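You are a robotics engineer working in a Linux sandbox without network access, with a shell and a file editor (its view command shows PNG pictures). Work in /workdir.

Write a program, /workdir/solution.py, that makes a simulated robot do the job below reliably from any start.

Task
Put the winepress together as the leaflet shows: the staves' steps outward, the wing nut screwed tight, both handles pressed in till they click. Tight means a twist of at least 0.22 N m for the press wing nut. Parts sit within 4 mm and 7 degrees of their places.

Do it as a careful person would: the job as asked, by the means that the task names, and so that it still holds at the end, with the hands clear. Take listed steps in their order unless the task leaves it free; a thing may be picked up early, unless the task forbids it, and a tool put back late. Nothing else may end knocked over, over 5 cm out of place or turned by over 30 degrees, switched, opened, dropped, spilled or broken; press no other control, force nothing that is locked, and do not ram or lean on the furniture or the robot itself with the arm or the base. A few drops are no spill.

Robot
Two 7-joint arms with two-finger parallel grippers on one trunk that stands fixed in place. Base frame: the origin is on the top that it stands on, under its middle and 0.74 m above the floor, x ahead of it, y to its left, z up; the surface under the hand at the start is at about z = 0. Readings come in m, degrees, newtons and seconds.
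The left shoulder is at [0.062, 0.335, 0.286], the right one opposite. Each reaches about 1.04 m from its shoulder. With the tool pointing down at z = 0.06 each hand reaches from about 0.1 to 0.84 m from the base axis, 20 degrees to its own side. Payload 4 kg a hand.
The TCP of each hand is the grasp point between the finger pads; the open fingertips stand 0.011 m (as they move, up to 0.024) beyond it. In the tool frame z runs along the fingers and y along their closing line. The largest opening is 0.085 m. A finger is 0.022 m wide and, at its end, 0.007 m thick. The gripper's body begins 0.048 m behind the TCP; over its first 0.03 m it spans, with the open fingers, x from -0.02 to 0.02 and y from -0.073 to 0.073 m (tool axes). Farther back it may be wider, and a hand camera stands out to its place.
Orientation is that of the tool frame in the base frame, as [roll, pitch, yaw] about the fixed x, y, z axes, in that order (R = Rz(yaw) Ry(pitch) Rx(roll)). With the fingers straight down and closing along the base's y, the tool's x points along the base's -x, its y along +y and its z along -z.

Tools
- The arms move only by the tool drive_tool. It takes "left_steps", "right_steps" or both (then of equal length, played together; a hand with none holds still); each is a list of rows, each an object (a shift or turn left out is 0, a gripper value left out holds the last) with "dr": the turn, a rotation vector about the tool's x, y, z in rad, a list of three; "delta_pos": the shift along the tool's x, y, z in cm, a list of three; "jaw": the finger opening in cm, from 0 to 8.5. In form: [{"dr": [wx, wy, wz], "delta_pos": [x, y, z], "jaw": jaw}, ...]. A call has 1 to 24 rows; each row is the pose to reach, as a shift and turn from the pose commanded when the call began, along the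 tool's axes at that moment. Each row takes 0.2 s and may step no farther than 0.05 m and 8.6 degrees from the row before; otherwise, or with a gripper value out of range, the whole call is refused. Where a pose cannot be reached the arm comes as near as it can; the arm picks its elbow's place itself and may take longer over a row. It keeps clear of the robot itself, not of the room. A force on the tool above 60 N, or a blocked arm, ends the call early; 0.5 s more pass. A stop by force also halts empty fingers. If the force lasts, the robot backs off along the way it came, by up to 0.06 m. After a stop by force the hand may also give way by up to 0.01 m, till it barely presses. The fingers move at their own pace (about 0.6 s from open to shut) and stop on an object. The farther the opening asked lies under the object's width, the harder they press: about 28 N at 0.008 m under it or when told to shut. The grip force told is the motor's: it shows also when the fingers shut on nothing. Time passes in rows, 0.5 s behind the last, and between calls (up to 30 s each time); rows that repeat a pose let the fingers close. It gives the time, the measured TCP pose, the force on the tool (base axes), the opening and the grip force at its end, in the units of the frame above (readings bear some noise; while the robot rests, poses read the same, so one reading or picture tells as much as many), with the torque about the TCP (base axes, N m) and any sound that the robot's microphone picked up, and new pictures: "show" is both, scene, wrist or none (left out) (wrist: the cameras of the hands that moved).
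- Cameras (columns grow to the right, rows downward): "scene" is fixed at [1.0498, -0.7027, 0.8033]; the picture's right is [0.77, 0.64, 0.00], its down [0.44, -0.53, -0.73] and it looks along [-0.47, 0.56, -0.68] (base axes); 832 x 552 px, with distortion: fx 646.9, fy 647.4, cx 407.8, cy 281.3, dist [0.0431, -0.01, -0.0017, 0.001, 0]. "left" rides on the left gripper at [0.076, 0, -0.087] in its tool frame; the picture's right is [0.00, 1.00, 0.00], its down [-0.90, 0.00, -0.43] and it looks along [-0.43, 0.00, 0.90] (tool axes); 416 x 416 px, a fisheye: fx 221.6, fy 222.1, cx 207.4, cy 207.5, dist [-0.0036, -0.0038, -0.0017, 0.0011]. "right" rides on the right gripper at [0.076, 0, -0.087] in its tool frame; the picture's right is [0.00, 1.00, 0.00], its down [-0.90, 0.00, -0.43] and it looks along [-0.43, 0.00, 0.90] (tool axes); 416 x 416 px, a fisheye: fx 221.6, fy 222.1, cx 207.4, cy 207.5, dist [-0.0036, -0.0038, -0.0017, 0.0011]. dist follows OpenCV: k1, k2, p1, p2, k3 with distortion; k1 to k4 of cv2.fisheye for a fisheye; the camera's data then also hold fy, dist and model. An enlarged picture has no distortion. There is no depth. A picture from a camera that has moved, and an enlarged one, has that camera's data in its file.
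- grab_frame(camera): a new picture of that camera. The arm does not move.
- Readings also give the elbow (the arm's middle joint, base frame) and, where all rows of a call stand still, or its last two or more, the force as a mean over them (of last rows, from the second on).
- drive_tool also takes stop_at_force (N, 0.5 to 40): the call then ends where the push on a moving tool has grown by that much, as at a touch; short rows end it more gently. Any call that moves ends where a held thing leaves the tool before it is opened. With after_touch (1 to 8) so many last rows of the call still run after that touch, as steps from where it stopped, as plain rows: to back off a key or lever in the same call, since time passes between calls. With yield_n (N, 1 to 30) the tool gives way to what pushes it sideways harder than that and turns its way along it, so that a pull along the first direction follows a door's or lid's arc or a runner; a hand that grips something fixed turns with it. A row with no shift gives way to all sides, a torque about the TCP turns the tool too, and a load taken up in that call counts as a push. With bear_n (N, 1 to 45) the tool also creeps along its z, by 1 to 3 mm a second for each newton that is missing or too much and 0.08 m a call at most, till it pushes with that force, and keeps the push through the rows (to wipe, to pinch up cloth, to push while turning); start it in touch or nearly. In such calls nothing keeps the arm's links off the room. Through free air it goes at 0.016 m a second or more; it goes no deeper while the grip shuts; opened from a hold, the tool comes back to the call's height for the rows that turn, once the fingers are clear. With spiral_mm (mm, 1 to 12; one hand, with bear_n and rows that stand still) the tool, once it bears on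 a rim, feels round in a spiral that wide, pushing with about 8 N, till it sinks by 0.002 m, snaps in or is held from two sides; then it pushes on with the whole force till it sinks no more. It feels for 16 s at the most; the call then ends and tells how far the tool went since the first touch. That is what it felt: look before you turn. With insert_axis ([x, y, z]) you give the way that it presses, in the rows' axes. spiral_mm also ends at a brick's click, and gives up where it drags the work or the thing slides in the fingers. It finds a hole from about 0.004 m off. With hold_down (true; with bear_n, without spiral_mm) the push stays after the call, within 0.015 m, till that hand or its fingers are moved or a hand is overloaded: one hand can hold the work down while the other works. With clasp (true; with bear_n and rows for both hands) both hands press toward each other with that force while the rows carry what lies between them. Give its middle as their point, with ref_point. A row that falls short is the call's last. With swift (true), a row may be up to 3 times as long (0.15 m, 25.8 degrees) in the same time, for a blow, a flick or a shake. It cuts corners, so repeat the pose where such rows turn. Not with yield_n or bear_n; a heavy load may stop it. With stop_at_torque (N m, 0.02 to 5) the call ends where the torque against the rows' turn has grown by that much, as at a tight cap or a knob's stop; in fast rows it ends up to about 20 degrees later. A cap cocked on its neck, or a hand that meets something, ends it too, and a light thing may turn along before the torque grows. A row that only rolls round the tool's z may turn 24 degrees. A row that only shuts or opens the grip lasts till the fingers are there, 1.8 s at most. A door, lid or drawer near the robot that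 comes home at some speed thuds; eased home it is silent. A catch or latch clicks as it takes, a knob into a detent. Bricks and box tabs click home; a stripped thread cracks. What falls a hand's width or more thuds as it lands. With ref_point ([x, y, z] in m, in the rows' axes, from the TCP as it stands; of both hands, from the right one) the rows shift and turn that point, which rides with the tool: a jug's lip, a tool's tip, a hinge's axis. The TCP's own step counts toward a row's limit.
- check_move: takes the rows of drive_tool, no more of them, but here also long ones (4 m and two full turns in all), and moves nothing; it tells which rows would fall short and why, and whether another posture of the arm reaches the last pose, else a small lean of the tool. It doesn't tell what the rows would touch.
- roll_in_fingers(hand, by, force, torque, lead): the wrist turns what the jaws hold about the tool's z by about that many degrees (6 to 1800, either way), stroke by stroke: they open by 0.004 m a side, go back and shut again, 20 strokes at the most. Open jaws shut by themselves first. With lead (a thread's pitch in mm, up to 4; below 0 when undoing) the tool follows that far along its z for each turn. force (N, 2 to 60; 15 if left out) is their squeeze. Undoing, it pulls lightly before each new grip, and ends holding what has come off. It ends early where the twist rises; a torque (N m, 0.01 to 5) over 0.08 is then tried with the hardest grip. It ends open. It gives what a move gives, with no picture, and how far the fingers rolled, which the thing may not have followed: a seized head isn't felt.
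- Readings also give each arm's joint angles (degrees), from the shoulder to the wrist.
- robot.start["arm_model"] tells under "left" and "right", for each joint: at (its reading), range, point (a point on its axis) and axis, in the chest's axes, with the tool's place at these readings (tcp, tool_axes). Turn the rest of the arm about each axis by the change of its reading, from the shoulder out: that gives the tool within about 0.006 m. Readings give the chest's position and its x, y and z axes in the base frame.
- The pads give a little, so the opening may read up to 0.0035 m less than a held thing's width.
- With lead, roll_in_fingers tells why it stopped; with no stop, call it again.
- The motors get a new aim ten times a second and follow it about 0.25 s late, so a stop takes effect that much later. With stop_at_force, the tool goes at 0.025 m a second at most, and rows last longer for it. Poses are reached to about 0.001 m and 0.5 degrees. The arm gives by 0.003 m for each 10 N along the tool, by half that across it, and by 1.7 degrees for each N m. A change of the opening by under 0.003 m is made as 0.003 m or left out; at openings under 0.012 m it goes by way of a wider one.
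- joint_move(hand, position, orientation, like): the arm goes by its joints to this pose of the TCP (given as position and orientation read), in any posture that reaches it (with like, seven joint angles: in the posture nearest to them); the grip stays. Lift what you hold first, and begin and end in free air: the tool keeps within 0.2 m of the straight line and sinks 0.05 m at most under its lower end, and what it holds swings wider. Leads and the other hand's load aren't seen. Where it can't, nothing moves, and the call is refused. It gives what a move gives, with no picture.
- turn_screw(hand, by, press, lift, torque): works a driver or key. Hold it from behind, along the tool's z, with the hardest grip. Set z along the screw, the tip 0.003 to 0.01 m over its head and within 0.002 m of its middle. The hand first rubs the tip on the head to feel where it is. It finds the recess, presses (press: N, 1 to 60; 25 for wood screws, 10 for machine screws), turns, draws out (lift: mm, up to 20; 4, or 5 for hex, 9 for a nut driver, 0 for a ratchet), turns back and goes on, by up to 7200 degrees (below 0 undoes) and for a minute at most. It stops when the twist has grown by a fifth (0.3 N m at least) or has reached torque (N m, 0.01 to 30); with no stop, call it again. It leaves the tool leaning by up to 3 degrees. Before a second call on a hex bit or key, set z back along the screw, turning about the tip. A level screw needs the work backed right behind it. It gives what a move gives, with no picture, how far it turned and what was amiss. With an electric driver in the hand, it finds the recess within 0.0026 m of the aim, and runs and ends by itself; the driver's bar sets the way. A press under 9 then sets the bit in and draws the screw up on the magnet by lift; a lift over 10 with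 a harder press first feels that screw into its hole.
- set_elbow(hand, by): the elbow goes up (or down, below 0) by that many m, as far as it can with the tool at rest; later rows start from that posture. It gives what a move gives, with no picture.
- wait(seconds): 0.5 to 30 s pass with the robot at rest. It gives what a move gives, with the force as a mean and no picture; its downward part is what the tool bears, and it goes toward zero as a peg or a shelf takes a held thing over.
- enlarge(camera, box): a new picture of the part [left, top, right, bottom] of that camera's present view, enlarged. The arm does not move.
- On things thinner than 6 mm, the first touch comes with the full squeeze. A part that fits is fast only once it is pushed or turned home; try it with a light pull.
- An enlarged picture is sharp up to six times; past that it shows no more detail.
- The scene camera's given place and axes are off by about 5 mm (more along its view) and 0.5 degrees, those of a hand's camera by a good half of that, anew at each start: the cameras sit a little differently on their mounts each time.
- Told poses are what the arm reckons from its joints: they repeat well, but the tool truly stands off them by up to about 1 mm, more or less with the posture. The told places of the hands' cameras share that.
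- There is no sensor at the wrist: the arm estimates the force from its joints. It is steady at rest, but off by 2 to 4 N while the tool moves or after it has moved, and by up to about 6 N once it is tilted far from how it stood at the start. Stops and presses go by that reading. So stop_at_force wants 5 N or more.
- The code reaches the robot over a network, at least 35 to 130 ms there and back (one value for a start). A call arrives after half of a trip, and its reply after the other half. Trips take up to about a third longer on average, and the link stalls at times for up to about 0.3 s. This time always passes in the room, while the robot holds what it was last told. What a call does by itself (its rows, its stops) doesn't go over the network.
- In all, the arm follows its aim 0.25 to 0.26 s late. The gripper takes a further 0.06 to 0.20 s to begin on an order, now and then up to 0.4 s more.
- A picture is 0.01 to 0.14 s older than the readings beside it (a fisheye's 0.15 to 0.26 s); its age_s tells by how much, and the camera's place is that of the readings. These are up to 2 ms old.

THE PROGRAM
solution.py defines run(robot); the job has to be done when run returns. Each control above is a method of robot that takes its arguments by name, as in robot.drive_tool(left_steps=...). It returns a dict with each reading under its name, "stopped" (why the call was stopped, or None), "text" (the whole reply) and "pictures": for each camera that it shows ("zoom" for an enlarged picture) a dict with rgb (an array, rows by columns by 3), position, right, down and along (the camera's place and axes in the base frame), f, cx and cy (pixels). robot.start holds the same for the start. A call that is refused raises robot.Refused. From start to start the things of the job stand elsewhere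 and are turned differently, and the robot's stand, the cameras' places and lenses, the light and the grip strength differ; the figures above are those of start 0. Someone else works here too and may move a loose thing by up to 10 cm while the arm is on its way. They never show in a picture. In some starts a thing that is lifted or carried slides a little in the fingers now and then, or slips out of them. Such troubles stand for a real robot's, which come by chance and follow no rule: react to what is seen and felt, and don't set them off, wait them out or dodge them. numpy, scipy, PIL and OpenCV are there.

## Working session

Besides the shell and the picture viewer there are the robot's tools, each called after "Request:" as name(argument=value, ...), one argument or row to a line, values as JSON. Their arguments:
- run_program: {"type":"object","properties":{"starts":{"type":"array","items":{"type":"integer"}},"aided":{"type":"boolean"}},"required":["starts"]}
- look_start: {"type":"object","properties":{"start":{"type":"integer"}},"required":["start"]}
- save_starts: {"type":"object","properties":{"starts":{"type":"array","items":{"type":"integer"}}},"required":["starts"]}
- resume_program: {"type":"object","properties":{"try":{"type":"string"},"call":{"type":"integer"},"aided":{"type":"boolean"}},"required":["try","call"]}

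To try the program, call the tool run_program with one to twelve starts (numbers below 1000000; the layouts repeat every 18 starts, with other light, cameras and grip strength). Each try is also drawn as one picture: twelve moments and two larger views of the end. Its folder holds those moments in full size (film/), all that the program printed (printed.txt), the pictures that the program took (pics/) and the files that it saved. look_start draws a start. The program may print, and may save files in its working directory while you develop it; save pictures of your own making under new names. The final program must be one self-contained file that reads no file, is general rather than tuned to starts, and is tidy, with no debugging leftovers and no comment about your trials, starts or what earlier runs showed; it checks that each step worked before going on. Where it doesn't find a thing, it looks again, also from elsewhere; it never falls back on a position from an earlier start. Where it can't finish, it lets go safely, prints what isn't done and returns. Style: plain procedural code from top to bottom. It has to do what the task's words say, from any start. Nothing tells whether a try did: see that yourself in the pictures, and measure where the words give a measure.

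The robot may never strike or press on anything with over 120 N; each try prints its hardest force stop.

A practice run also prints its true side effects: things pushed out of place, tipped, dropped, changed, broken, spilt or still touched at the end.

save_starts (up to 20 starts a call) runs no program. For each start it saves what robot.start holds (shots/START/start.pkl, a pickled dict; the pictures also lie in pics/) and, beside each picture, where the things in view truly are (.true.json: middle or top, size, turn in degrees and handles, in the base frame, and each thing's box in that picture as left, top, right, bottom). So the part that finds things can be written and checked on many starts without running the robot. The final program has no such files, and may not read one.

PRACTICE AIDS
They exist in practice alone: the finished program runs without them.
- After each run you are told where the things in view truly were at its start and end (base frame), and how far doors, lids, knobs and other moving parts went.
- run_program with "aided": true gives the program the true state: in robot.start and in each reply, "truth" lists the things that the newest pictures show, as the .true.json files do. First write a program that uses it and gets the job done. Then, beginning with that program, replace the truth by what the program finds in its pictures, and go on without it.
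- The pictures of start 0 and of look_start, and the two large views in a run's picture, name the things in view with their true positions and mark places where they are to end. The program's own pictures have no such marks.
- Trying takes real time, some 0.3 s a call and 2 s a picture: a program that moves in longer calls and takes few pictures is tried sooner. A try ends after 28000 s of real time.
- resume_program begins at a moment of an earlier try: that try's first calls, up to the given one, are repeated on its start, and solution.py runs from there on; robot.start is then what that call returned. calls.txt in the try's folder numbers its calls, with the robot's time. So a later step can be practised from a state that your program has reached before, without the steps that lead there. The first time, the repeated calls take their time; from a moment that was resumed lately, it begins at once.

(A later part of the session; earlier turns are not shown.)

Request:
run_program(
  starts=[19,21,23,24,25,26,27,28,31,35,50,51],
)

```text
start 19: the program ran to its end; ended at 3134 s after 1486 calls; force stops 0; side effects: none; picture: runs/031_start19/film.png
truly, at the start (base frame, m): winepress stand middle [0.5, -0.012, 0.088], turned -89.0 degrees; oak stave middle [0.685, -0.417, 0.058], turned 0.0 degrees; oak stave middle [0.685, -0.361, 0.058], turned 0.0 degrees; oak stave middle [0.685, -0.305, 0.058], turned 0.0 degrees; oak stave middle [0.685, -0.249, 0.058], turned 0.0 degrees; oak stave middle [0.685, -0.193, 0.058], turned 0.0 degrees; oak stave middle [0.615, -0.417, 0.058], turned 0.0 degrees; oak stave middle [0.615, -0.361, 0.058], turned 0.0 degrees; oak stave middle [0.615, -0.305, 0.058], turned 0.0 degrees; oak stave middle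 [0.615, -0.249, 0.058], turned 0.0 degrees; oak stave middle [0.615, -0.193, 0.058], turned 0.0 degrees; press plate middle [0.475, -0.387, 0.031], turned 90.0 degrees; press block middle [0.525, -0.258, 0.021], turned -92.0 degrees; press block middle [0.476, -0.151, 0.018], turned 116.0 degrees; thrust collar middle [0.456, -0.278, 0.013], turned 126.0 degrees; wide hoop middle [0.659, 0.244, 0.015], turned 5.0 degrees
truly, at the end (base frame, m): winepress stand middle [0.5, -0.012, 0.088], turned -89.0 degrees; oak stave middle [0.456, -0.03, 0.086], turned -161.0 degrees; oak stave middle [0.477, -0.057, 0.086], turned -125.0 degrees; oak stave middle [0.51, -0.067, 0.086], turned -89.0 degrees; oak stave middle [0.508, 0.045, 0.086], turned 91.0 degrees; oak stave middle [0.54, 0.034, 0.086], turned 56.0 degrees; oak stave middle [0.455, 0.004, 0.086], turned 163.0 degrees; oak stave middle [0.475, 0.033, 0.086], turned 127.0 degrees; oak stave middle [0.542, -0.055, 0.086], turned -53.0 degrees; oak stave middle [0.561, -0.027, 0.086], turned -17.0 degrees; oak stave middle [0.561, 0.007, 0.086], turned 20.0 degrees; press plate middle [0.509, -0.011, 0.077], turned 127.0 degrees; press block middle [0.508, -0.012, 0.112], turned 144.0 degrees; press block middle [0.508, -0.011, 0.137], turned 134.0 degrees; thrust collar middle [0.509, -0.012, 0.154], turned -168.0 degrees; wide hoop middle [0.509, -0.011, 0.083], turned -89.0 degrees

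start 21: the program ran to its end; ended at 2588 s after 1190 calls; force stops 0; side effects: none; picture: runs/031_start21/film.png
truly, at the start (base frame, m): winepress stand middle [0.442, 0.008, 0.088], turned 87.0 degrees; oak stave middle [0.635, -0.417, 0.058], turned 0.0 degrees; oak stave middle [0.635, -0.361, 0.058], turned 0.0 degrees; oak stave middle [0.635, -0.305, 0.058], turned 0.0 degrees; oak stave middle [0.635, -0.249, 0.058], turned 0.0 degrees; oak stave middle [0.635, -0.193, 0.058], turned 0.0 degrees; oak stave middle [0.565, -0.417, 0.058], turned 0.0 degrees; oak stave middle [0.565, -0.361, 0.058], turned 0.0 degrees; oak stave middle [0.565, -0.305, 0.058], turned 0.0 degrees; oak stave middle [0.565, -0.249, 0.058], turned 0.0 degrees; oak stave middle [0.565, -0.193, 0.058], turned 0.0 degrees; press plate middle [0.433, -0.407, 0.031], turned 33.0 degrees; press block middle [0.508, -0.295, 0.021], turned -16.0 degrees; press block middle [0.465, -0.207, 0.021], turned 90.0 degrees; thrust collar middle [0.313, -0.268, 0.005], turned 170.0 degrees; wide hoop middle [0.597, 0.227, 0.015], turned 91.0 degrees
truly, at the end (base frame, m): winepress stand middle [0.442, 0.008, 0.088], turned 87.0 degrees; oak stave middle [0.398, -0.035, 0.086], turned -128.0 degrees; oak stave middle [0.38, -0.006, 0.086], turned -165.0 degrees; oak stave middle [0.431, -0.047, 0.086], turned -93.0 degrees; oak stave middle [0.464, -0.038, 0.086], turned -56.0 degrees; oak stave middle [0.485, -0.011, 0.086], turned -21.0 degrees; oak stave middle [0.468, 0.052, 0.086], turned 52.0 degrees; oak stave middle [0.382, 0.028, 0.086], turned 159.0 degrees; oak stave middle [0.403, 0.055, 0.086], turned 123.0 degrees; oak stave middle [0.436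, 0.064, 0.086], turned 87.0 degrees; oak stave middle [0.487, 0.023, 0.086], turned 15.0 degrees; press plate middle [0.434, 0.008, 0.077], turned 92.0 degrees; press block middle [0.433, 0.009, 0.136], turned 87.0 degrees; press block middle [0.434, 0.009, 0.111], turned 86.0 degrees; thrust collar middle [0.434, 0.008, 0.153], turned 94.0 degrees; wide hoop middle [0.433, 0.009, 0.083], turned 87.0 degrees

start 23: the program ran to its end; ended at 2157 s after 1331 calls; force stops 9, the hardest at 86 N; side effects: none; picture: runs/031_start23/film.png
truly, at the start (base frame, m): winepress stand middle [0.596, -0.021, 0.088], turned 118.0 degrees; oak stave middle [0.631, -0.42, 0.058], turned 0.0 degrees; oak stave middle [0.631, -0.364, 0.058], turned 0.0 degrees; oak stave middle [0.631, -0.308, 0.058], turned 0.0 degrees; oak stave middle [0.631, -0.252, 0.058], turned 0.0 degrees; oak stave middle [0.63, -0.196, 0.058], turned 0.0 degrees; oak stave middle [0.561, -0.42, 0.058], turned 0.0 degrees; oak stave middle [0.561, -0.364, 0.058], turned 0.0 degrees; oak stave middle [0.561, -0.308, 0.058], turned 0.0 degrees; oak stave middle [0.561, -0.252, 0.058], turned 0.0 degrees; oak stave middle [0.56, -0.196, 0.058], turned 0.0 degrees; press plate middle [0.412, -0.409, 0.031], turned 157.0 degrees; press block middle [0.438, -0.284, 0.021], turned -167.0 degrees; press block middle [0.402, -0.181, 0.021], turned 27.0 degrees; thrust collar middle [0.372, -0.293, 0.013], turned -129.0 degrees; wide hoop middle [0.599, 0.228, 0.015], turned 92.0 degrees
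truly, at the end (base frame, m): winepress stand middle [0.596, -0.021, 0.088], turned 118.0 degrees; oak stave middle [0.549, -0.065, 0.086], turned -133.0 degrees; oak stave middle [0.534, -0.035, 0.086], turned -171.0 degrees; oak stave middle [0.539, -0.001, 0.086], turned 154.0 degrees; oak stave middle [0.562, 0.024, 0.086], turned 118.0 degrees; oak stave middle [0.596, 0.03, 0.086], turned 82.0 degrees; oak stave middle [0.626, 0.015, 0.086], turned 46.0 degrees; oak stave middle [0.581, -0.08, 0.086], turned -98.0 degrees; oak stave middle [0.614, -0.074, 0.086], turned -62.0 degrees; oak stave middle [0.638, -0.049, 0.086], turned -25.0 degrees; oak stave middle [0.643, -0.016, 0.086], turned 10.0 degrees; press plate middle [0.589, -0.025, 0.077], turned -176.0 degrees; press block middle [0.588, -0.025, 0.136], turned 117.0 degrees; press block middle [0.589, -0.025, 0.111], turned 27.0 degrees; thrust collar middle [0.589, -0.025, 0.153], turned -149.0 degrees; wide hoop middle [0.588, -0.025, 0.083], turned 118.0 degrees

start 24: the program ran to its end; ended at 1143 s after 763 calls; force stops 0; side effects: none; picture: runs/031_start24/film.png
truly, at the start (base frame, m): winepress stand middle [0.55, -0.018, 0.088], turned -152.0 degrees; oak stave middle [0.685, -0.415, 0.058], turned 1.0 degrees; oak stave middle [0.684, -0.359, 0.058], turned 1.0 degrees; oak stave middle [0.683, -0.303, 0.058], turned 1.0 degrees; oak stave middle [0.682, -0.247, 0.058], turned 1.0 degrees; oak stave middle [0.681, -0.191, 0.058], turned 1.0 degrees; oak stave middle [0.615, -0.416, 0.058], turned 1.0 degrees; oak stave middle [0.614, -0.36, 0.058], turned 1.0 degrees; oak stave middle [0.613, -0.304, 0.058], turned 1.0 degrees; oak stave middle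 [0.612, -0.249, 0.058], turned 1.0 degrees; oak stave middle [0.611, -0.193, 0.058], turned 1.0 degrees; press plate middle [0.475, -0.389, 0.031], turned 91.0 degrees; press block middle [0.566, -0.277, 0.021], turned 97.0 degrees; press block middle [0.512, -0.208, 0.021], turned 91.0 degrees; thrust collar middle [0.424, -0.29, 0.013], turned -150.0 degrees; wide hoop middle [0.645, 0.22, 0.015], turned 90.0 degrees
truly, at the end (base frame, m): winepress stand middle [0.55, -0.018, 0.088], turned -152.0 degrees; oak stave middle [0.505, -0.052, 0.086], turned -152.0 degrees; oak stave middle [0.499, -0.018, 0.086], turned 171.0 degrees; oak stave middle [0.515, 0.013, 0.086], turned 136.0 degrees; oak stave middle [0.545, 0.028, 0.086], turned 100.0 degrees; oak stave middle [0.578, 0.024, 0.086], turned 63.0 degrees; oak stave middle [0.53, -0.076, 0.086], turned -116.0 degrees; oak stave middle [0.564, -0.081, 0.086], turned -81.0 degrees; oak stave middle [0.594, -0.064, 0.086], turned -44.0 degrees; oak stave middle [0.609, -0.034, 0.086], turned -8.0 degrees; oak stave middle [0.603, 0.0, 0.086], turned 29.0 degrees; press plate middle [0.554, -0.026, 0.077], turned 120.0 degrees; press block middle [0.554, -0.026, 0.136], turned 117.0 degrees; press block middle [0.554, -0.026, 0.111], turned 118.0 degrees; thrust collar middle [0.554, -0.027, 0.153], turned -171.0 degrees; wide hoop middle [0.554, -0.026, 0.083], turned -153.0 degrees

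start 25: the program ran to its end; ended at 1143 s after 781 calls; force stops 0; side effects: none; picture: runs/031_start25/film.png
truly, at the start (base frame, m): winepress stand middle [0.434, -0.01, 0.088], turned 81.0 degrees; oak stave middle [0.585, -0.417, 0.058], turned 0.0 degrees; oak stave middle [0.585, -0.361, 0.058], turned 0.0 degrees; oak stave middle [0.585, -0.305, 0.058], turned 0.0 degrees; oak stave middle [0.585, -0.249, 0.058], turned 0.0 degrees; oak stave middle [0.585, -0.193, 0.058], turned 0.0 degrees; oak stave middle [0.515, -0.417, 0.058], turned 0.0 degrees; oak stave middle [0.515, -0.361, 0.058], turned 0.0 degrees; oak stave middle [0.515, -0.305, 0.058], turned 0.0 degrees; oak stave middle [0.515, -0.249, 0.058], turned 0.0 degrees; oak stave middle [0.515, -0.193, 0.058], turned 0.0 degrees; press plate middle [0.36, -0.381, 0.031], turned -29.0 degrees; press block middle [0.415, -0.285, 0.021], turned 90.0 degrees; press block middle [0.406, -0.18, 0.021], turned -21.0 degrees; thrust collar middle [0.313, -0.223, 0.013], turned -116.0 degrees; wide hoop middle [0.545, 0.22, 0.015], turned 90.0 degrees
truly, at the end (base frame, m): winepress stand middle [0.434, -0.01, 0.088], turned 81.0 degrees; oak stave middle [0.386, -0.048, 0.086], turned -135.0 degrees; oak stave middle [0.371, -0.017, 0.086], turned -172.0 degrees; oak stave middle [0.417, -0.063, 0.086], turned -100.0 degrees; oak stave middle [0.45, -0.058, 0.086], turned -63.0 degrees; oak stave middle [0.435, 0.046, 0.086], turned 80.0 degrees; oak stave middle [0.465, 0.03, 0.086], turned 44.0 degrees; oak stave middle [0.376, 0.017, 0.086], turned 152.0 degrees; oak stave middle [0.4, 0.041, 0.086], turned 117.0 degrees; oak stave middle [0.475, -0.034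, 0.086], turned -27.0 degrees; oak stave middle [0.48, 0.0, 0.086], turned 10.0 degrees; press plate middle [0.426, -0.009, 0.077], turned -5.0 degrees; press block middle [0.425, -0.009, 0.136], turned 170.0 degrees; press block middle [0.426, -0.009, 0.111], turned -10.0 degrees; thrust collar middle [0.425, -0.008, 0.153], turned -80.0 degrees; wide hoop middle [0.425, -0.009, 0.083], turned 81.0 degrees

start 26: the program ran to its end; ended at 1059 s after 725 calls; force stops 0; side effects: none; picture: runs/031_start26/film.png
truly, at the start (base frame, m): winepress stand middle [0.567, -0.008, 0.088], turned 11.0 degrees; oak stave middle [0.635, -0.417, 0.058], turned 0.0 degrees; oak stave middle [0.635, -0.361, 0.058], turned 0.0 degrees; oak stave middle [0.635, -0.305, 0.058], turned 0.0 degrees; oak stave middle [0.635, -0.249, 0.058], turned 0.0 degrees; oak stave middle [0.635, -0.193, 0.058], turned 0.0 degrees; oak stave middle [0.565, -0.417, 0.058], turned 0.0 degrees; oak stave middle [0.565, -0.361, 0.058], turned 0.0 degrees; oak stave middle [0.565, -0.305, 0.058], turned 0.0 degrees; oak stave middle [0.565, -0.249, 0.058], turned 0.0 degrees; oak stave middle [0.565, -0.193, 0.058], turned 0.0 degrees; press plate middle [0.425, -0.387, 0.031], turned 90.0 degrees; press block middle [0.5, -0.283, 0.021], turned -18.0 degrees; press block middle [0.465, -0.207, 0.021], turned 90.0 degrees; thrust collar middle [0.4, -0.215, 0.013], turned -152.0 degrees; wide hoop middle [0.625, 0.219, 0.015], turned 16.0 degrees
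truly, at the end (base frame, m): winepress stand middle [0.567, -0.008, 0.088], turned 11.0 degrees; oak stave middle [0.527, -0.04, 0.086], turned -134.0 degrees; oak stave middle [0.511, -0.01, 0.086], turned -169.0 degrees; oak stave middle [0.515, 0.024, 0.086], turned 155.0 degrees; oak stave middle [0.538, 0.049, 0.086], turned 119.0 degrees; oak stave middle [0.572, 0.056, 0.086], turned 83.0 degrees; oak stave middle [0.604, 0.041, 0.086], turned 47.0 degrees; oak stave middle [0.558, -0.055, 0.086], turned -98.0 degrees; oak stave middle [0.592, -0.048, 0.086], turned -62.0 degrees; oak stave middle [0.615, -0.023, 0.086], turned -26.0 degrees; oak stave middle [0.62, 0.01, 0.086], turned 11.0 degrees; press plate middle [0.565, 0.0, 0.077], turned 134.0 degrees; press block middle [0.565, 0.0, 0.136], turned 10.0 degrees; press block middle [0.565, 0.0, 0.111], turned 100.0 degrees; thrust collar middle [0.565, 0.0, 0.153], turned -51.0 degrees; wide hoop middle [0.565, 0.0, 0.083], turned 11.0 degrees

start 27: the program ran to its end; ended at 1109 s after 756 calls; force stops 0; side effects: none; picture: runs/031_start27/film.png
truly, at the start (base frame, m): winepress stand middle [0.528, -0.058, 0.088], turned -178.0 degrees; oak stave middle [0.685, -0.467, 0.058], turned 0.0 degrees; oak stave middle [0.685, -0.411, 0.058], turned 0.0 degrees; oak stave middle [0.685, -0.355, 0.058], turned 0.0 degrees; oak stave middle [0.685, -0.299, 0.058], turned 0.0 degrees; oak stave middle [0.685, -0.243, 0.058], turned 0.0 degrees; oak stave middle [0.615, -0.467, 0.058], turned 0.0 degrees; oak stave middle [0.615, -0.411, 0.058], turned 0.0 degrees; oak stave middle [0.615, -0.355, 0.058], turned 0.0 degrees; oak stave middle [0.615, -0.299, 0.058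], turned 0.0 degrees; oak stave middle [0.615, -0.243, 0.058], turned 0.0 degrees; press plate middle [0.475, -0.437, 0.031], turned 90.0 degrees; press block middle [0.527, -0.298, 0.021], turned 155.0 degrees; press block middle [0.52, -0.206, 0.018], turned 90.0 degrees; thrust collar middle [0.406, -0.263, 0.013], turned -18.0 degrees; wide hoop middle [0.629, 0.185, 0.015], turned -91.0 degrees
truly, at the end (base frame, m): winepress stand middle [0.528, -0.058, 0.088], turned -178.0 degrees; oak stave middle [0.485, -0.101, 0.086], turned -142.0 degrees; oak stave middle [0.474, -0.068, 0.086], turned -178.0 degrees; oak stave middle [0.514, -0.119, 0.086], turned -106.0 degrees; oak stave middle [0.548, -0.118, 0.086], turned -70.0 degrees; oak stave middle [0.544, -0.013, 0.086], turned 74.0 degrees; oak stave middle [0.573, -0.032, 0.086], turned 39.0 degrees; oak stave middle [0.483, -0.035, 0.086], turned 146.0 degrees; oak stave middle [0.51, -0.014, 0.086], turned 111.0 degrees; oak stave middle [0.575, -0.097, 0.086], turned -34.0 degrees; oak stave middle [0.584, -0.064, 0.086], turned 3.0 degrees; press plate middle [0.529, -0.066, 0.077], turned 111.0 degrees; press block middle [0.529, -0.066, 0.111], turned -178.0 degrees; press block middle [0.529, -0.065, 0.136], turned -178.0 degrees; thrust collar middle [0.528, -0.066, 0.153], turned -34.0 degrees; wide hoop middle [0.529, -0.066, 0.083], turned 2.0 degrees

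start 28: the program ran to its end; ended at 1014 s after 742 calls; force stops 0; side effects: none; picture: runs/031_start28/film.png
truly, at the start (base frame, m): winepress stand middle [0.58, -0.033, 0.088], turned -179.0 degrees; oak stave middle [0.635, -0.417, 0.058], turned 0.0 degrees; oak stave middle [0.635, -0.361, 0.058], turned 0.0 degrees; oak stave middle [0.635, -0.305, 0.058], turned 0.0 degrees; oak stave middle [0.635, -0.249, 0.058], turned 0.0 degrees; oak stave middle [0.635, -0.193, 0.058], turned 0.0 degrees; oak stave middle [0.565, -0.417, 0.058], turned 0.0 degrees; oak stave middle [0.565, -0.361, 0.058], turned 0.0 degrees; oak stave middle [0.565, -0.305, 0.058], turned 0.0 degrees; oak stave middle [0.565, -0.249, 0.058], turned 0.0 degrees; oak stave middle [0.565, -0.193, 0.058], turned 0.0 degrees; press plate middle [0.407, -0.378, 0.031], turned 23.0 degrees; press block middle [0.465, -0.285, 0.021], turned 90.0 degrees; press block middle [0.422, -0.157, 0.019], turned 158.0 degrees; thrust collar middle [0.374, -0.277, 0.013], turned -88.0 degrees; wide hoop middle [0.6, 0.232, 0.015], turned -94.0 degrees
truly, at the end (base frame, m): winepress stand middle [0.58, -0.033, 0.088], turned -180.0 degrees; oak stave middle [0.536, -0.075, 0.086], turned -144.0 degrees; oak stave middle [0.525, -0.042, 0.086], turned 179.0 degrees; oak stave middle [0.535, -0.009, 0.086], turned 145.0 degrees; oak stave middle [0.563, 0.011, 0.086], turned 109.0 degrees; oak stave middle [0.597, 0.011, 0.086], turned 73.0 degrees; oak stave middle [0.625, -0.009, 0.086], turned 37.0 degrees; oak stave middle [0.564, -0.095, 0.086], turned -107.0 degrees; oak stave middle [0.598, -0.095, 0.086], turned -71.0 degrees; oak stave middle [0.625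, -0.074, 0.086], turned -34.0 degrees; oak stave middle [0.636, -0.042, 0.086], turned 0.0 degrees; press plate middle [0.581, -0.042, 0.077], turned 64.0 degrees; press block middle [0.58, -0.042, 0.111], turned -1.0 degrees; press block middle [0.581, -0.042, 0.136], turned 89.0 degrees; thrust collar middle [0.581, -0.042, 0.153], turned -57.0 degrees; wide hoop middle [0.58, -0.042, 0.083], turned 0.0 degrees

start 31: the program ran to its end; ended at 1052 s after 734 calls; force stops 0; side effects: none; picture: runs/031_start31/film.png
truly, at the start (base frame, m): winepress stand middle [0.609, -0.052, 0.088], turned 82.0 degrees; oak stave middle [0.685, -0.467, 0.058], turned 0.0 degrees; oak stave middle [0.685, -0.411, 0.058], turned 0.0 degrees; oak stave middle [0.685, -0.355, 0.058], turned 0.0 degrees; oak stave middle [0.685, -0.299, 0.058], turned 0.0 degrees; oak stave middle [0.685, -0.243, 0.058], turned 0.0 degrees; oak stave middle [0.615, -0.467, 0.058], turned 0.0 degrees; oak stave middle [0.615, -0.411, 0.058], turned 0.0 degrees; oak stave middle [0.615, -0.355, 0.058], turned 0.0 degrees; oak stave middle [0.615, -0.299, 0.058], turned 0.0 degrees; oak stave middle [0.615, -0.243, 0.058], turned 0.0 degrees; press plate middle [0.482, -0.464, 0.031], turned -92.0 degrees; press block middle [0.497, -0.351, 0.021], turned -171.0 degrees; press block middle [0.515, -0.257, 0.021], turned 90.0 degrees; thrust collar middle [0.418, -0.344, 0.013], turned 68.0 degrees; wide hoop middle [0.67, 0.232, 0.015], turned 132.0 degrees
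truly, at the end (base frame, m): winepress stand middle [0.61, -0.052, 0.088], turned 82.0 degrees; oak stave middle [0.546, -0.06, 0.086], turned -170.0 degrees; oak stave middle [0.551, -0.026, 0.086], turned 153.0 degrees; oak stave middle [0.575, -0.002, 0.086], turned 118.0 degrees; oak stave middle [0.609, 0.005, 0.086], turned 82.0 degrees; oak stave middle [0.64, -0.011, 0.086], turned 45.0 degrees; oak stave middle [0.562, -0.09, 0.086], turned -135.0 degrees; oak stave middle [0.593, -0.105, 0.086], turned -99.0 degrees; oak stave middle [0.627, -0.1, 0.086], turned -62.0 degrees; oak stave middle [0.651, -0.075, 0.086], turned -27.0 degrees; oak stave middle [0.656, -0.041, 0.086], turned 11.0 degrees; press plate middle [0.601, -0.051, 0.077], turned -66.0 degrees; press block middle [0.601, -0.051, 0.136], turned 172.0 degrees; press block middle [0.602, -0.05, 0.111], turned 82.0 degrees; thrust collar middle [0.601, -0.05, 0.153], turned 89.0 degrees; wide hoop middle [0.601, -0.051, 0.083], turned 81.0 degrees

start 35: the program ran to its end; ended at 3454 s after 1445 calls; force stops 0; side effects: none; picture: runs/031_start35/film.png
truly, at the start (base frame, m): winepress stand middle [0.559, 0.026, 0.088], turned -157.0 degrees; oak stave middle [0.635, -0.367, 0.058], turned 0.0 degrees; oak stave middle [0.635, -0.311, 0.058], turned 0.0 degrees; oak stave middle [0.635, -0.255, 0.058], turned 0.0 degrees; oak stave middle [0.635, -0.199, 0.058], turned 0.0 degrees; oak stave middle [0.635, -0.143, 0.058], turned 0.0 degrees; oak stave middle [0.565, -0.367, 0.058], turned 0.0 degrees; oak stave middle [0.565, -0.311, 0.058], turned 0.0 degrees; oak stave middle [0.565, -0.255, 0.058], turned 0.0 degrees; oak stave middle [0.565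, -0.199, 0.058], turned 0.0 degrees; oak stave middle [0.565, -0.143, 0.058], turned 0.0 degrees; press plate middle [0.437, -0.358, 0.031], turned -140.0 degrees; press block middle [0.439, -0.244, 0.021], turned 82.0 degrees; press block middle [0.465, -0.157, 0.021], turned 90.0 degrees; thrust collar middle [0.31, -0.224, 0.005], turned 104.0 degrees; wide hoop middle [0.595, 0.27, 0.015], turned 90.0 degrees
truly, at the end (base frame, m): winepress stand middle [0.559, 0.026, 0.088], turned -157.0 degrees; oak stave middle [0.511, -0.004, 0.086], turned -156.0 degrees; oak stave middle [0.534, -0.029, 0.086], turned -121.0 degrees; oak stave middle [0.526, 0.06, 0.086], turned 131.0 degrees; oak stave middle [0.557, 0.073, 0.086], turned 96.0 degrees; oak stave middle [0.591, 0.065, 0.086], turned 58.0 degrees; oak stave middle [0.508, 0.03, 0.086], turned 167.0 degrees; oak stave middle [0.567, -0.037, 0.086], turned -85.0 degrees; oak stave middle [0.598, -0.024, 0.086], turned -49.0 degrees; oak stave middle [0.616, 0.005, 0.086], turned -13.0 degrees; oak stave middle [0.613, 0.04, 0.086], turned 24.0 degrees; press plate middle [0.562, 0.018, 0.077], turned -97.0 degrees; press block middle [0.562, 0.018, 0.136], turned 113.0 degrees; press block middle [0.562, 0.018, 0.111], turned 113.0 degrees; thrust collar middle [0.563, 0.018, 0.153], turned 65.0 degrees; wide hoop middle [0.563, 0.018, 0.083], turned -158.0 degrees

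start 50: the program ran to its end; ended at 1230 s after 814 calls; force stops 0; side effects: none; picture: runs/031_start50/film.png
truly, at the start (base frame, m): winepress stand middle [0.495, 0.044, 0.088], turned 84.0 degrees; oak stave middle [0.685, -0.367, 0.058], turned 0.0 degrees; oak stave middle [0.685, -0.311, 0.058], turned 0.0 degrees; oak stave middle [0.685, -0.255, 0.058], turned 0.0 degrees; oak stave middle [0.685, -0.199, 0.058], turned 0.0 degrees; oak stave middle [0.685, -0.143, 0.058], turned 0.0 degrees; oak stave middle [0.615, -0.367, 0.058], turned 0.0 degrees; oak stave middle [0.615, -0.311, 0.058], turned 0.0 degrees; oak stave middle [0.615, -0.255, 0.058], turned 0.0 degrees; oak stave middle [0.615, -0.199, 0.058], turned 0.0 degrees; oak stave middle [0.615, -0.143, 0.058], turned 0.0 degrees; press plate middle [0.465, -0.335, 0.031], turned 144.0 degrees; press block middle [0.525, -0.212, 0.021], turned 123.0 degrees; press block middle [0.513, -0.12, 0.021], turned -98.0 degrees; thrust collar middle [0.367, -0.241, 0.005], turned -177.0 degrees; wide hoop middle [0.651, 0.244, 0.015], turned 3.0 degrees
truly, at the end (base frame, m): winepress stand middle [0.495, 0.044, 0.088], turned 84.0 degrees; oak stave middle [0.45, 0.004, 0.086], turned -131.0 degrees; oak stave middle [0.432, 0.034, 0.086], turned -167.0 degrees; oak stave middle [0.481, -0.01, 0.086], turned -96.0 degrees; oak stave middle [0.537, 0.023, 0.086], turned -24.0 degrees; oak stave middle [0.515, -0.003, 0.086], turned -60.0 degrees; oak stave middle [0.523, 0.087, 0.086], turned 47.0 degrees; oak stave middle [0.436, 0.068, 0.086], turned 156.0 degrees; oak stave middle [0.459, 0.093, 0.086], turned 120.0 degrees; oak stave middle [0.492, 0.101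, 0.086], turned 85.0 degrees; oak stave middle [0.541, 0.057, 0.086], turned 14.0 degrees; press plate middle [0.486, 0.045, 0.077], turned -160.0 degrees; press block middle [0.486, 0.045, 0.111], turned 86.0 degrees; press block middle [0.487, 0.045, 0.136], turned -6.0 degrees; thrust collar middle [0.487, 0.046, 0.153], turned -93.0 degrees; wide hoop middle [0.486, 0.046, 0.083], turned -96.0 degrees

start 51: the program ran to its end; ended at 1043 s after 737 calls; force stops 0; side effects: none; picture: runs/031_start51/film.png
truly, at the start (base frame, m): winepress stand middle [0.503, -0.034, 0.088], turned 1.0 degrees; oak stave middle [0.635, -0.417, 0.058], turned 0.0 degrees; oak stave middle [0.635, -0.361, 0.058], turned 0.0 degrees; oak stave middle [0.635, -0.305, 0.058], turned 0.0 degrees; oak stave middle [0.635, -0.249, 0.058], turned 0.0 degrees; oak stave middle [0.635, -0.193, 0.058], turned 0.0 degrees; oak stave middle [0.565, -0.417, 0.058], turned 0.0 degrees; oak stave middle [0.565, -0.361, 0.058], turned 0.0 degrees; oak stave middle [0.565, -0.305, 0.058], turned 0.0 degrees; oak stave middle [0.565, -0.249, 0.058], turned 0.0 degrees; oak stave middle [0.565, -0.193, 0.058], turned 0.0 degrees; press plate middle [0.408, -0.417, 0.031], turned -105.0 degrees; press block middle [0.447, -0.28, 0.021], turned 106.0 degrees; press block middle [0.468, -0.189, 0.021], turned -145.0 degrees; thrust collar middle [0.371, -0.299, 0.013], turned -117.0 degrees; wide hoop middle [0.595, 0.22, 0.015], turned 90.0 degrees
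truly, at the end (base frame, m): winepress stand middle [0.503, -0.034, 0.088], turned 1.0 degrees; oak stave middle [0.459, -0.059, 0.086], turned -142.0 degrees; oak stave middle [0.448, -0.027, 0.086], turned -178.0 degrees; oak stave middle [0.487, -0.079, 0.086], turned -107.0 degrees; oak stave middle [0.485, 0.027, 0.086], turned 110.0 degrees; oak stave middle [0.519, 0.028, 0.086], turned 72.0 degrees; oak stave middle [0.548, 0.008, 0.086], turned 38.0 degrees; oak stave middle [0.458, 0.006, 0.086], turned 146.0 degrees; oak stave middle [0.521, -0.078, 0.086], turned -71.0 degrees; oak stave middle [0.549, -0.057, 0.086], turned -35.0 degrees; oak stave middle [0.559, -0.025, 0.086], turned 1.0 degrees; press plate middle [0.506, -0.031, 0.188], turned -66.0 degrees; press block middle [0.447, -0.28, 0.021], turned 106.0 degrees; press block middle [0.468, -0.189, 0.021], turned -145.0 degrees; thrust collar middle [0.371, -0.299, 0.013], turned -117.0 degrees; wide hoop middle [0.503, -0.026, 0.083], turned -179.0 degrees
```

```bash
cd /workdir; for s in 19 21 23 24 25 26 27 28 31 35 50 51; do echo "#### $s"; grep -E "^(Trying|Stopped|END|The |Traceback|  PUT|  tighten True|  pressed)|thud|crack" runs/031_start$s/log.txt | cut -c1-200; done
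```

```text
#### 19
      [268s #184 751r] go r [518.5 -86.9 264.7] F [-0.1  1.1  0. ] Tz 0.06 o 0.0 heard: thud stopped in row 3 (right hand): the held thing left the tool; 
Trying again: the stave slipped out of the fingers.
Trying again: the stave slipped out of the fingers.
Trying again: the wing nut slipped out of the fingers.
Trying again: the wing nut slipped out of the fingers.
  tighten True 0.62
Trying again: the handle is not seated.
Trying again: the handle is not where it was seen.
      [1787s #953 5512r] set_jaw l [473.8 -55.2 210.6] F [-3.   0.1 -1. ] Tz 0.18 o 0.0343 heard: thud, thud
Trying again: the handle is not seated.
Trying again: the handle is not where it was seen.
Trying again: the handle is not seated.
Trying again: the handle is not where it was seen.
Stopped: the handle was not found. Not done: handle, handle.
END [2945s #1483 8737r] 17 stand [509.07 -11.74  -0.  ] [  0.    -0.   -88.99]
#### 21
Trying again: the stave slipped out of the fingers.
Trying again: the stave is not where it was seen.
Trying again: the stave slipped out of the fingers.
Trying again: the stave slipped out of the fingers.
Trying again: the stave is not where it was seen.
Trying again: the stave is not where it was seen.
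Trying again: the fingers met something on their way to the stave.
Trying again: the thrust collar slipped out of the fingers.
Trying again: the thrust collar slipped out of the fingers.
Trying again: the thrust collar slipped out of the fingers.
  tighten True 0.7
Trying again: the fingers missed the handle.
  pressed [2501s #1144 7638r] {'heard', 'snap'}
  pressed [2583s #1184 7843r] {'heard', 'snap'}
END [2588s #1187 7852r] 19 stand [433.29   8.62   0.  ] [ 0.    0.   87.33]
#### 23
Trying again: the stave slipped out of the fingers.
Trying again: the press block slipped out of the fingers.
  tighten True 0.7
  pressed [1179s #809 3360r] {'snap', 'heard'}
Trying again: the handle slipped out of the fingers.
Trying again: the left arm was stopped: stopped in row 4 (left hand): the force on the tool passed its limit at 61 N (the readings are from after the stop); the commanded pose is now the measured one.
Trying again: the left arm was stopped: stopped in row 4 (left hand): the force on the tool passed its limit at 77 N (the readings are from after the stop); the commanded pose is now the measured one.
Trying again: the left arm was stopped: stopped in row 4 (left hand): the force on the tool passed its limit at 66 N (the readings are from after the stop); the commanded pose is now the measured one.
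Trying again: the left arm was stopped: stopped in row 4 (left hand): the force on the tool passed its limit at 62 N (the readings are from after the stop); the commanded pose is now the measured one.
Trying again: the left arm was stopped: stopped in row 4 (left hand): the force on the tool passed its limit at 74 N (the readings are from after the stop); the commanded pose is now the measured one.
Trying again: the left arm was stopped: stopped in row 4 (left hand): the force on the tool passed its limit at 66 N (the readings are from after the stop); the commanded pose is now the measured one.
Trying again: the handle is not where it was seen.
Trying again: the left arm was stopped: stopped in row 4 (left hand): the force on the tool passed its limit at 86 N (the readings are from after the stop); the commanded pose is now the measured one.
Trying again: the left arm was stopped: stopped in row 3 (left hand): the force on the tool passed its limit at 60 N (the readings are from after the stop); the commanded pose is now the measured one.
Trying again: the left arm was stopped: stopped in row 4 (left hand): the force on the tool passed its limit at 76 N (the readings are from after the stop); the commanded pose is now the measured one.
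Trying again: the handle is not where it was seen.
Stopped: the handle could not be fitted. Not done: handle.
END [2157s #1328 5476r] 18 stand [587.18 -24.41  -0.  ] [  0.    -0.   118.02]
#### 24
  tighten True 0.58
  pressed [984s #690 3129r] {'heard', 'snap'}
  pressed [1138s #757 3574r] {'heard', 'snap'}
END [1143s #760 3583r] 19 stand [552.52 -26.08  -0.  ] [  -0.     -0.   -152.56]
#### 25
Trying again: the thrust collar slipped out of the fingers.
  tighten True 0.57
  pressed [988s #709 3115r] {'heard', 'snap'}
  pressed [1137s #775 3571r] {'heard', 'snap'}
END [1142s #778 3579r] 19 stand [425.65  -7.42   0.  ] [ 0.    0.   80.65]
#### 26
  tighten True 0.62
  pressed [1004s #681 3243r] {'snap', 'heard'}
  pressed [1054s #719 3402r] {'snap', 'heard'}
END [1059s #722 3413r] 19 stand [565.09   0.91  -0.  ] [ 0.    0.   10.55]
#### 27
  tighten True 0.64
  pressed [971s #691 2996r] {'snap', 'heard'}
  pressed [1103s #750 3406r] {'snap', 'heard'}
END [1109s #753 3419r] 19 stand [527.2  -66.42   0.  ] [  -0.     -0.   -178.13]
#### 28
  tighten True 0.62
  pressed [966s #698 3092r] {'heard', 'snap'}
  pressed [1009s #736 3258r] {'heard', 'snap'}
END [1014s #739 3269r] 19 stand [580.93 -41.94   0.  ] [  -0.     -0.   -179.59]
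#### 31
  tighten True 0.59
  pressed [987s #681 3155r] {'heard', 'snap'}
  pressed [1042s #726 3347r] {'heard', 'snap'}
END [1052s #731 3365r] 19 stand [601.48 -51.65   0.  ] [ 0.    0.   81.75]
#### 35
Trying again: the stave slipped out of the fingers.
Trying again: the stave is not where it was seen.
Trying again: the stave is not where it was seen.
  PUT BACK
  PUT BACK
  PUT BACK
  PUT BACK
  PUT BACK
Trying again: the stave could not be gripped the right way.
  PUT BACK
  PUT BACK
  PUT BACK
  PUT BACK
  PUT BACK
  PUT BACK
Trying again: the stave could not be gripped the right way.
  PUT BACK
  PUT BACK
  PUT BACK
  PUT BACK
Trying again: the stave slipped out of the fingers.
  PUT BACK
  PUT BACK
  PUT BACK
Trying again: the stave slipped out of the fingers.
  PUT BACK
Trying again: the thrust collar slipped out of the fingers.
  tighten True 0.69
  pressed [3402s #1401 10290r] {'snap', 'heard'}
  pressed [3449s #1439 10416r] {'snap', 'heard'}
END [3454s #1442 10424r] 19 stand [560.63  18.46   0.  ] [  -0.     -0.   -157.01]
#### 50
Trying again: the wide hoop is not where it was seen.
  tighten True 0.72
  pressed [1082s #731 3287r] {'snap', 'heard'}
Trying again: the handle is not where it was seen.
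  pressed [1225s #808 3727r] {'snap', 'heard'}
END [1230s #811 3735r] 19 stand [486.22  45.71   0.  ] [ 0.    0.   84.49]
#### 51
Trying again: the wide hoop slipped out of the fingers.
  PUT BACK
  PUT BACK
Trying again: the press plate slipped out of the fingers.
Stopped: the press plate was not found. Not done: press plate, press block, press block, thrust collar, wing nut, handle, handle.
END [951s #734 2781r] 12 stand [503.26 -25.04  -0.  ] [-0.    0.    1.21]
```

```bash
cd /workdir; sed -n '/^== 12/,$p' runs/031_start51/log.txt | cut -c1-260 | head -120
```

```text
== 12 plate [525s #394 1504r]
  sight [536s #400 1530r] True [ 0.6  -0.39  0.04] [-0.21 -0.11 -4.  ] z 8.0 tilt 0 0.93
  take [536s #400 1531r] right [ 408.65 -416.43   68.28] cost 0.2 crowd 0.0 lean 0,0 w 30 jaw 42 
  watch [545s #407 1552r] [-0.59 -1.03  1.  ] [0.16 0.3  0.  ] st [0. 0.] 0.0 plate=0.91/270
      [552s #411 1574r] go r [504.3 -24.7 249.2] F [ 0.5  1.1 -0.2] Tz 0.06 o 0.0 stopped in row 5 (right hand): the held thing left the tool; 
Trying again: the press plate slipped out of the fingers.
world [558s #428 1615r]  {'plate': 1}
world [558s #438 1682r]  {'plate': 1}
world [558s #480 1789r]  {'plate': 1}
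world [663s #509 1911r]  {'plate': 1}
world [814s #626 2212r]  {'plate': 1}
world [875s #657 2361r]  {'plate': 1}
world [940s #689 2498r]  {'plate': 1}
world [951s #734 2781r]  {'plate': 1}
Stopped: the press plate was not found. Not done: press plate, press block, press block, thrust collar, wing nut, handle, handle.
END [951s #734 2781r] 12 stand [503.26 -25.04  -0.  ] [-0.    0.    1.21]
    stave r 55.5 z 37.0 tilt 0.2 yaw 36.2;    stave r 55.6 z 37.0 tilt 0.4 yaw -0.2;    stave r 55.6 z 37.0 tilt 0.2 yaw 72.1;    stave r 55.5 z 37.2 tilt 0.5 yaw -36.4;    stave r 55.6 z 37.2 tilt 0.3 yaw 108.5;    stave r 55.9 z 37.0 tilt 0.5 yaw -72.2;    s
```

```bash
cd /workdir; sed -n '/^== 16/,$p' runs/031_start19/log.txt | cut -c1-300 | grep -v "^  nut" | head -130
```

```text
== 16 nut [1145s #609 3529r]
  sight [1159s #615 3553r] True [0.85 0.15 0.61] [-0.15 -0.07 -0.14] z 8.0 tilt 0 0.99
  take [1159s #615 3553r] left [703.29 397.82  35.1 ] cost 0.2 crowd 0.0 lean 0,0 w 32 jaw 44 
      [1167s #620 3568r] go l [703.6 397.7  67.7] F [-1.4  0.7 -2.8] Tz -0.01 o 0.0 stopped in row 5 (left hand): the held thing left the tool; 
Trying again: the wing nut slipped out of the fingers.
world [1175s #629 3591r] nut(704,398,17;113,0|1.30) {}
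  sight [1185s #632 3605r] True [0.5 0.2 0.3] [-0.11  0.14 -0.13] z 8.0 tilt 0 0.99
  take [1185s #632 3605r] left [704.18 398.13  35.1 ] cost 0.2 crowd 0.0 lean 0,0 w 32 jaw 44 
  watch [1193s #639 3621r] [ 0.25 -0.48  0.29] [-0.59  0.17 -0.33] st [0. 0.] 0.0 nut=0.96/270
      [1196s #640 3626r] go l [598.3 176.5  66.7] F [-1.2 -0.5 -0.1] Tz -0.03 o 0.0 stopped in row 8 (left hand): the held thing left the tool; 
Trying again: the wing nut slipped out of the fingers.
world [1204s #649 3647r] nut(627,237,17;104,1|1.22) {}
  sight [1214s #652 3660r] True [ 0.99  0.26 -0.27] [-0.05 -0.86 -0.37] z 8.0 tilt 0 0.98
  take [1214s #652 3660r] left [628.24 237.36  35.1 ] cost 0.1 crowd 0.0 lean 0,0 w 32 jaw 44 
  watch [1222s #659 3680r] [-0.23 -0.43  0.51] [-0.31 -0.22 -0.57] st [0. 0.] 0.0 nut=0.95/293
  legs 122@54 87@175 69@190
  watch [1231s #667 3700r] [-0.44 -0.34 -0.88] [-0.    0.37  0.16] st [ 0.04 -0.15] 0.1 nut=0.94/257 stand=0.76/1724
  watch [1232s #670 3706r] [0.29 0.08 0.16] [-0.13 -0.3   0.07] st [ 0.32 -0.51] 0.1 nut=0.96/306 stand=0.76/2159
  push [1236s #672 3715r] True [-0.2   0.26 -0.18] F [-3.5  0.5  1.9] o 0.032 q [ 30  40 -15  70  10  70  44]
  seat [1238s #676 3723r] True [ 0.05  0.03 -0.17] [ 0.14 -0.16  0.27] st [0.21 0.07] nut=0.94/357 stand=0.78/2385
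  tighten False -0.02
      [1509s #810 4633r] turn_nut l [508.6 -11.9 185.5] F [-1.9 -0.6 -0.1] Tz 0.0 o 0.032 stopped in row 16 (left hand): the torque grew ; 
      [1519s #818 4686r] turn_nut l [508.6 -11.7 185.2] F [-1.  -1.1 -1.5] Tz 0.12 o 0.032 stopped in row 2 (left hand): the torque grew ; 
      [1530s #826 4744r] turn_nut l [508.8 -11.3 185.1] F [-0.1  0.8  0. ] Tz 0.11 o 0.0316 stopped in row 5 (left hand): the torque grew ; 
      [1544s #834 4834r] turn_nut l [508.3 -11.8 185. ] F [-1.2 -1.2 -1.3] Tz 0.06 o 0.032 stopped in row 19 (left hand): the torque grew ; 
  tighten True 0.62
== 17 handle [1552s #843 4877r]
  sight [1558s #846 4887r] True [ 0.02  1.34 -2.63] [-0.4  -2.65  1.74] z 17.5 tilt 86 0.94
  take [1558s #846 4888r] left [562.4  187.69  36.04] cost 2.9 crowd 0.0 lean 34,53 w 22 jaw 34 
  watch [1568s #853 4904r] [-0.76  0.29  1.39] [ 0.08 -1.01  0.22] st [0. 0.] 0.0 handle=0.89/60
  legs 92@124 143@199
  watch [1577s #859 4928r] [ 1.14 -0.59 -0.95] [-0.54  0.39 -1.51] st [-0.16  0.26] 0.1 handle=0.85/57 stand=0.79/1646
  watch [1579s #863 4935r] [-2.01  0.16 -0.24] [0.06 0.14 0.15] st [0.39 0.07] -0.1 handle=0.88/85 stand=0.75/1762
      [1583s #865 4944r] lower l [495.4 -39.1 221.7] F [-2.6 -1.   1.8] Tz 0.3 o 0.0218 stopped in row 5 (left hand): the force on the tool changed by as much as was asked; the commanded pose now lies on the row's line, as far along as the tool got
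      [1599s #866 5043r] push_in l [505.4 -41.1 212. ] F [-4.4  0.  10. ] Tz -0.02 o 0.0218 the left tool went since the first touch: [0.0102, -0.0023, -0.0012]
  push [1599s #866 5043r] True [ 9.93 -2.4  -2.06] F [-4.4  0.  10. ] o 0.0218 q [-13  62 -62  77  -3  58  90]
  seat [1602s #870 5054r] False [-0.74  0.54 -0.45] [ 1.86  1.29 -0.16] st [0.05 0.01] handle=0.36/28 stand=0.68/364
  seat [1611s #880 5073r] False [-5.06 -2.57  8.01] [-3.    6.78  0.34] st [0.   0.06] handle=0.32/172 stand=0.69/3049
Trying again: the handle is not seated.
Trying again: the handle is not where it was seen.
world [1648s #914 5203r] handle(497,202,18;-1,85|1.03) {'handle': 1}
world [1648s #930 5401r] handle(497,202,18;-1,85|1.03) {'handle': 1}
  sight [1762s #933 5423r] True [ 0.77 -0.14 -0.2 ] [-1.62 -1.11  0.48] z 15.8 tilt 84 0.97
  take [1762s #933 5424r] left [518.95 206.94  35.55] cost 2.8 crowd 0.3 lean 39,45 w 22 jaw 34 
  watch [1772s #940 5440r] [ 1.46  0.56 -1.9 ] [-0.06 -1.82 -0.08] st [0. 0.] 0.0 handle=0.92/26
  legs 100@99 166@201
  watch [1780s #946 5462r] [-1.03 -0.18  1.31] [ 0.13 -0.72  0.27] st [-0.05  0.13] 0.0 handle=0.88/102 stand=0.68/2057
  watch [1782s #950 5480r] [-0.73 -0.04 -0.75] [-0.02 -0.77 -0.05] st [-0.43 -0.26] 0.1 handle=0.90/126 stand=0.68/3054
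  push [1785s #952 5504r] True [ 0.23 -0.83 -1.12] F [-4.5  0.7  0.6] o 0.0221 q [  60   34  -10  101   70   56 -122]
      [1787s #953 5512r] set_jaw l [473.8 -55.2 210.6] F [-3.   0.1 -1. ] Tz 0.18 o 0.0343 heard: thud, thud
  seat [1788s #956 5516r] False [0.68 1.61 4.23] [ 2.32 -0.36  0.09] st [-0.47 -0.34] handle=0.30/77 stand=0.68/1105
  seat [1794s #965 5531r] False [ 0.5   0.41 -0.5 ] [1.37 0.89 0.04] st [-0.02  0.08] handle=0.41/166 stand=0.68/3038
Trying again: the handle is not seated.
world [1794s #987 5592r] handle(490,-53,190;4,2|1.03) {'handle': 1}
world [1794s #1003 5660r] handle(490,-53,190;4,2|1.03) {'handle': 1}
world [1794s #1019 5853r] handle(490,-53,190;4,2|1.03) {'handle': 1}
Trying again: the handle is not where it was seen.
world [1960s #1044 6012r] handle(402,-52,11;-115,85|1.00) {'handle': 1}
  sight [2013s #1047 6147r] True [ 0.11 -0.34 -1.16] [ 0.77  2.9  -0.94] z 7.9 tilt 83 0.98
  take [2013s #1047 6225r] right [383.75 -64.27  33.55] cost 6.7 crowd 0.8 lean 30,34 w 20 jaw 32 RELAY
  watch [2054s #1056 6295r] [ 0.38 -1.89  0.03] [ 0.15  6.36 -0.34] st [0. 0.] 0.0 handle=0.87/86
  legs 188@92
  watch [2062s #1061 6319r] [-0.04  0.3  -1.95] [-0.02  1.23  0.19] st [0. 0.] 0.0 handle=0.93/73
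world [2075s #1078 6380r] handle(456,-212,19;-81,84|1.00) {'handle': 1}
world [2075s #1088 6512r] handle(456,-212,19;-81,84|1.00) {'handle': 1}
  sight [2155s #1091 6537r] True [ 0.4  -0.12 -0.24] [ 0.36 -0.01  0.83] z 15.7 tilt 85 0.97
  take [2155s #1091 6538r] right [ 461.18 -235.87   34.28] cost 2.5 crowd 0.0 lean 47,38 w 22 jaw 34 
  watch [2165s #1098 6557r] [ 0.94 -0.06 -0.73] [-0.3   0.2  -0.48] st [0. 0.] 0.0 handle=0.91/73
  legs 98@62 163@197
  watch [2174s #1104 6595r] [ 0.18  1.12 -0.19] [-0.07 -0.28 -0.03] st [-0.03  0.36] -0.1 handle=0.94/114 stand=0.72/2755
  watch [2176s #1108 6603r] [-0.78  0.39 -0.3 ] [0.03 0.17 0.07] st [-0.1  -0.88] -0.1 handle=0.88/129 stand=0.73/3090
  push [2180s #1110 6613r] True [ 0.16 -0.57 -2.06] F [-0.3 -1.   0.8] o 0.0218 q [ -1  32 -38 104 -10  20  46]
  seat [2183s #1114 6623r] False [0.23 0.08 0.52] [ 3.57 -1.53  0.11] st [ 0.05 -0.03] handle=0.29/73 stand=0.71/1860
  seat [2190s #1123 6640r] False [ 3.95 -1.37  2.25] [-5.68 -8.39  0.26] st [-0.15  0.08] handle=0.23/166 stand=0.67/3727
Trying again: the handle is not seated.
world [2190s #1136 6693r] handle(529,30,193;65,10|1.00) {'handle': 1}
world [2190s #1146 6828r] handle(529,30,193;65,10|1.00) {'handle': 1}
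Trying again: the handle is not where it was seen.
world [2299s #1171 6964r]  {'handle': 2}
world [2299s #1181 7104r]  {'handle': 2}
world [2299s #1223 7302r]  {'handle': 2}
world [2516s #1255 7495r]  {'handle': 2}
world [2725s #1372 7896r]  {'handle': 2}
world [2825s #1406 8111r]  {'handle': 2}
world [2928s #1438 8298r]  {'handle': 2}
world [2945s #1483 8737r]  {'handle': 2}
Stopped: the handle was not found. Not done: handle, handle.
END [2945s #1483 8737r] 17 stand [509.07 -11.74  -0.  ] [  0.    -0.   -88.99]
    stave r 54.8 z 37.1 tilt 0.5 yaw 107.3;    stave r 55.3 z 37.3 tilt 0.3 yaw 145.3;    stave r 55.6 z 37.7 tilt 0.2 yaw 71.9;    stave r 55.9 z 36.9 tilt 0.1 yaw 179.1;    stave r 55.5 z 39.1 tilt 0.7 yaw 35.1;    stave r 55.2 z 36.5 tilt 0.4 yaw -144.2;    stave r 55.6 z 38.0 tilt 0.6 yaw -0.1; 
```

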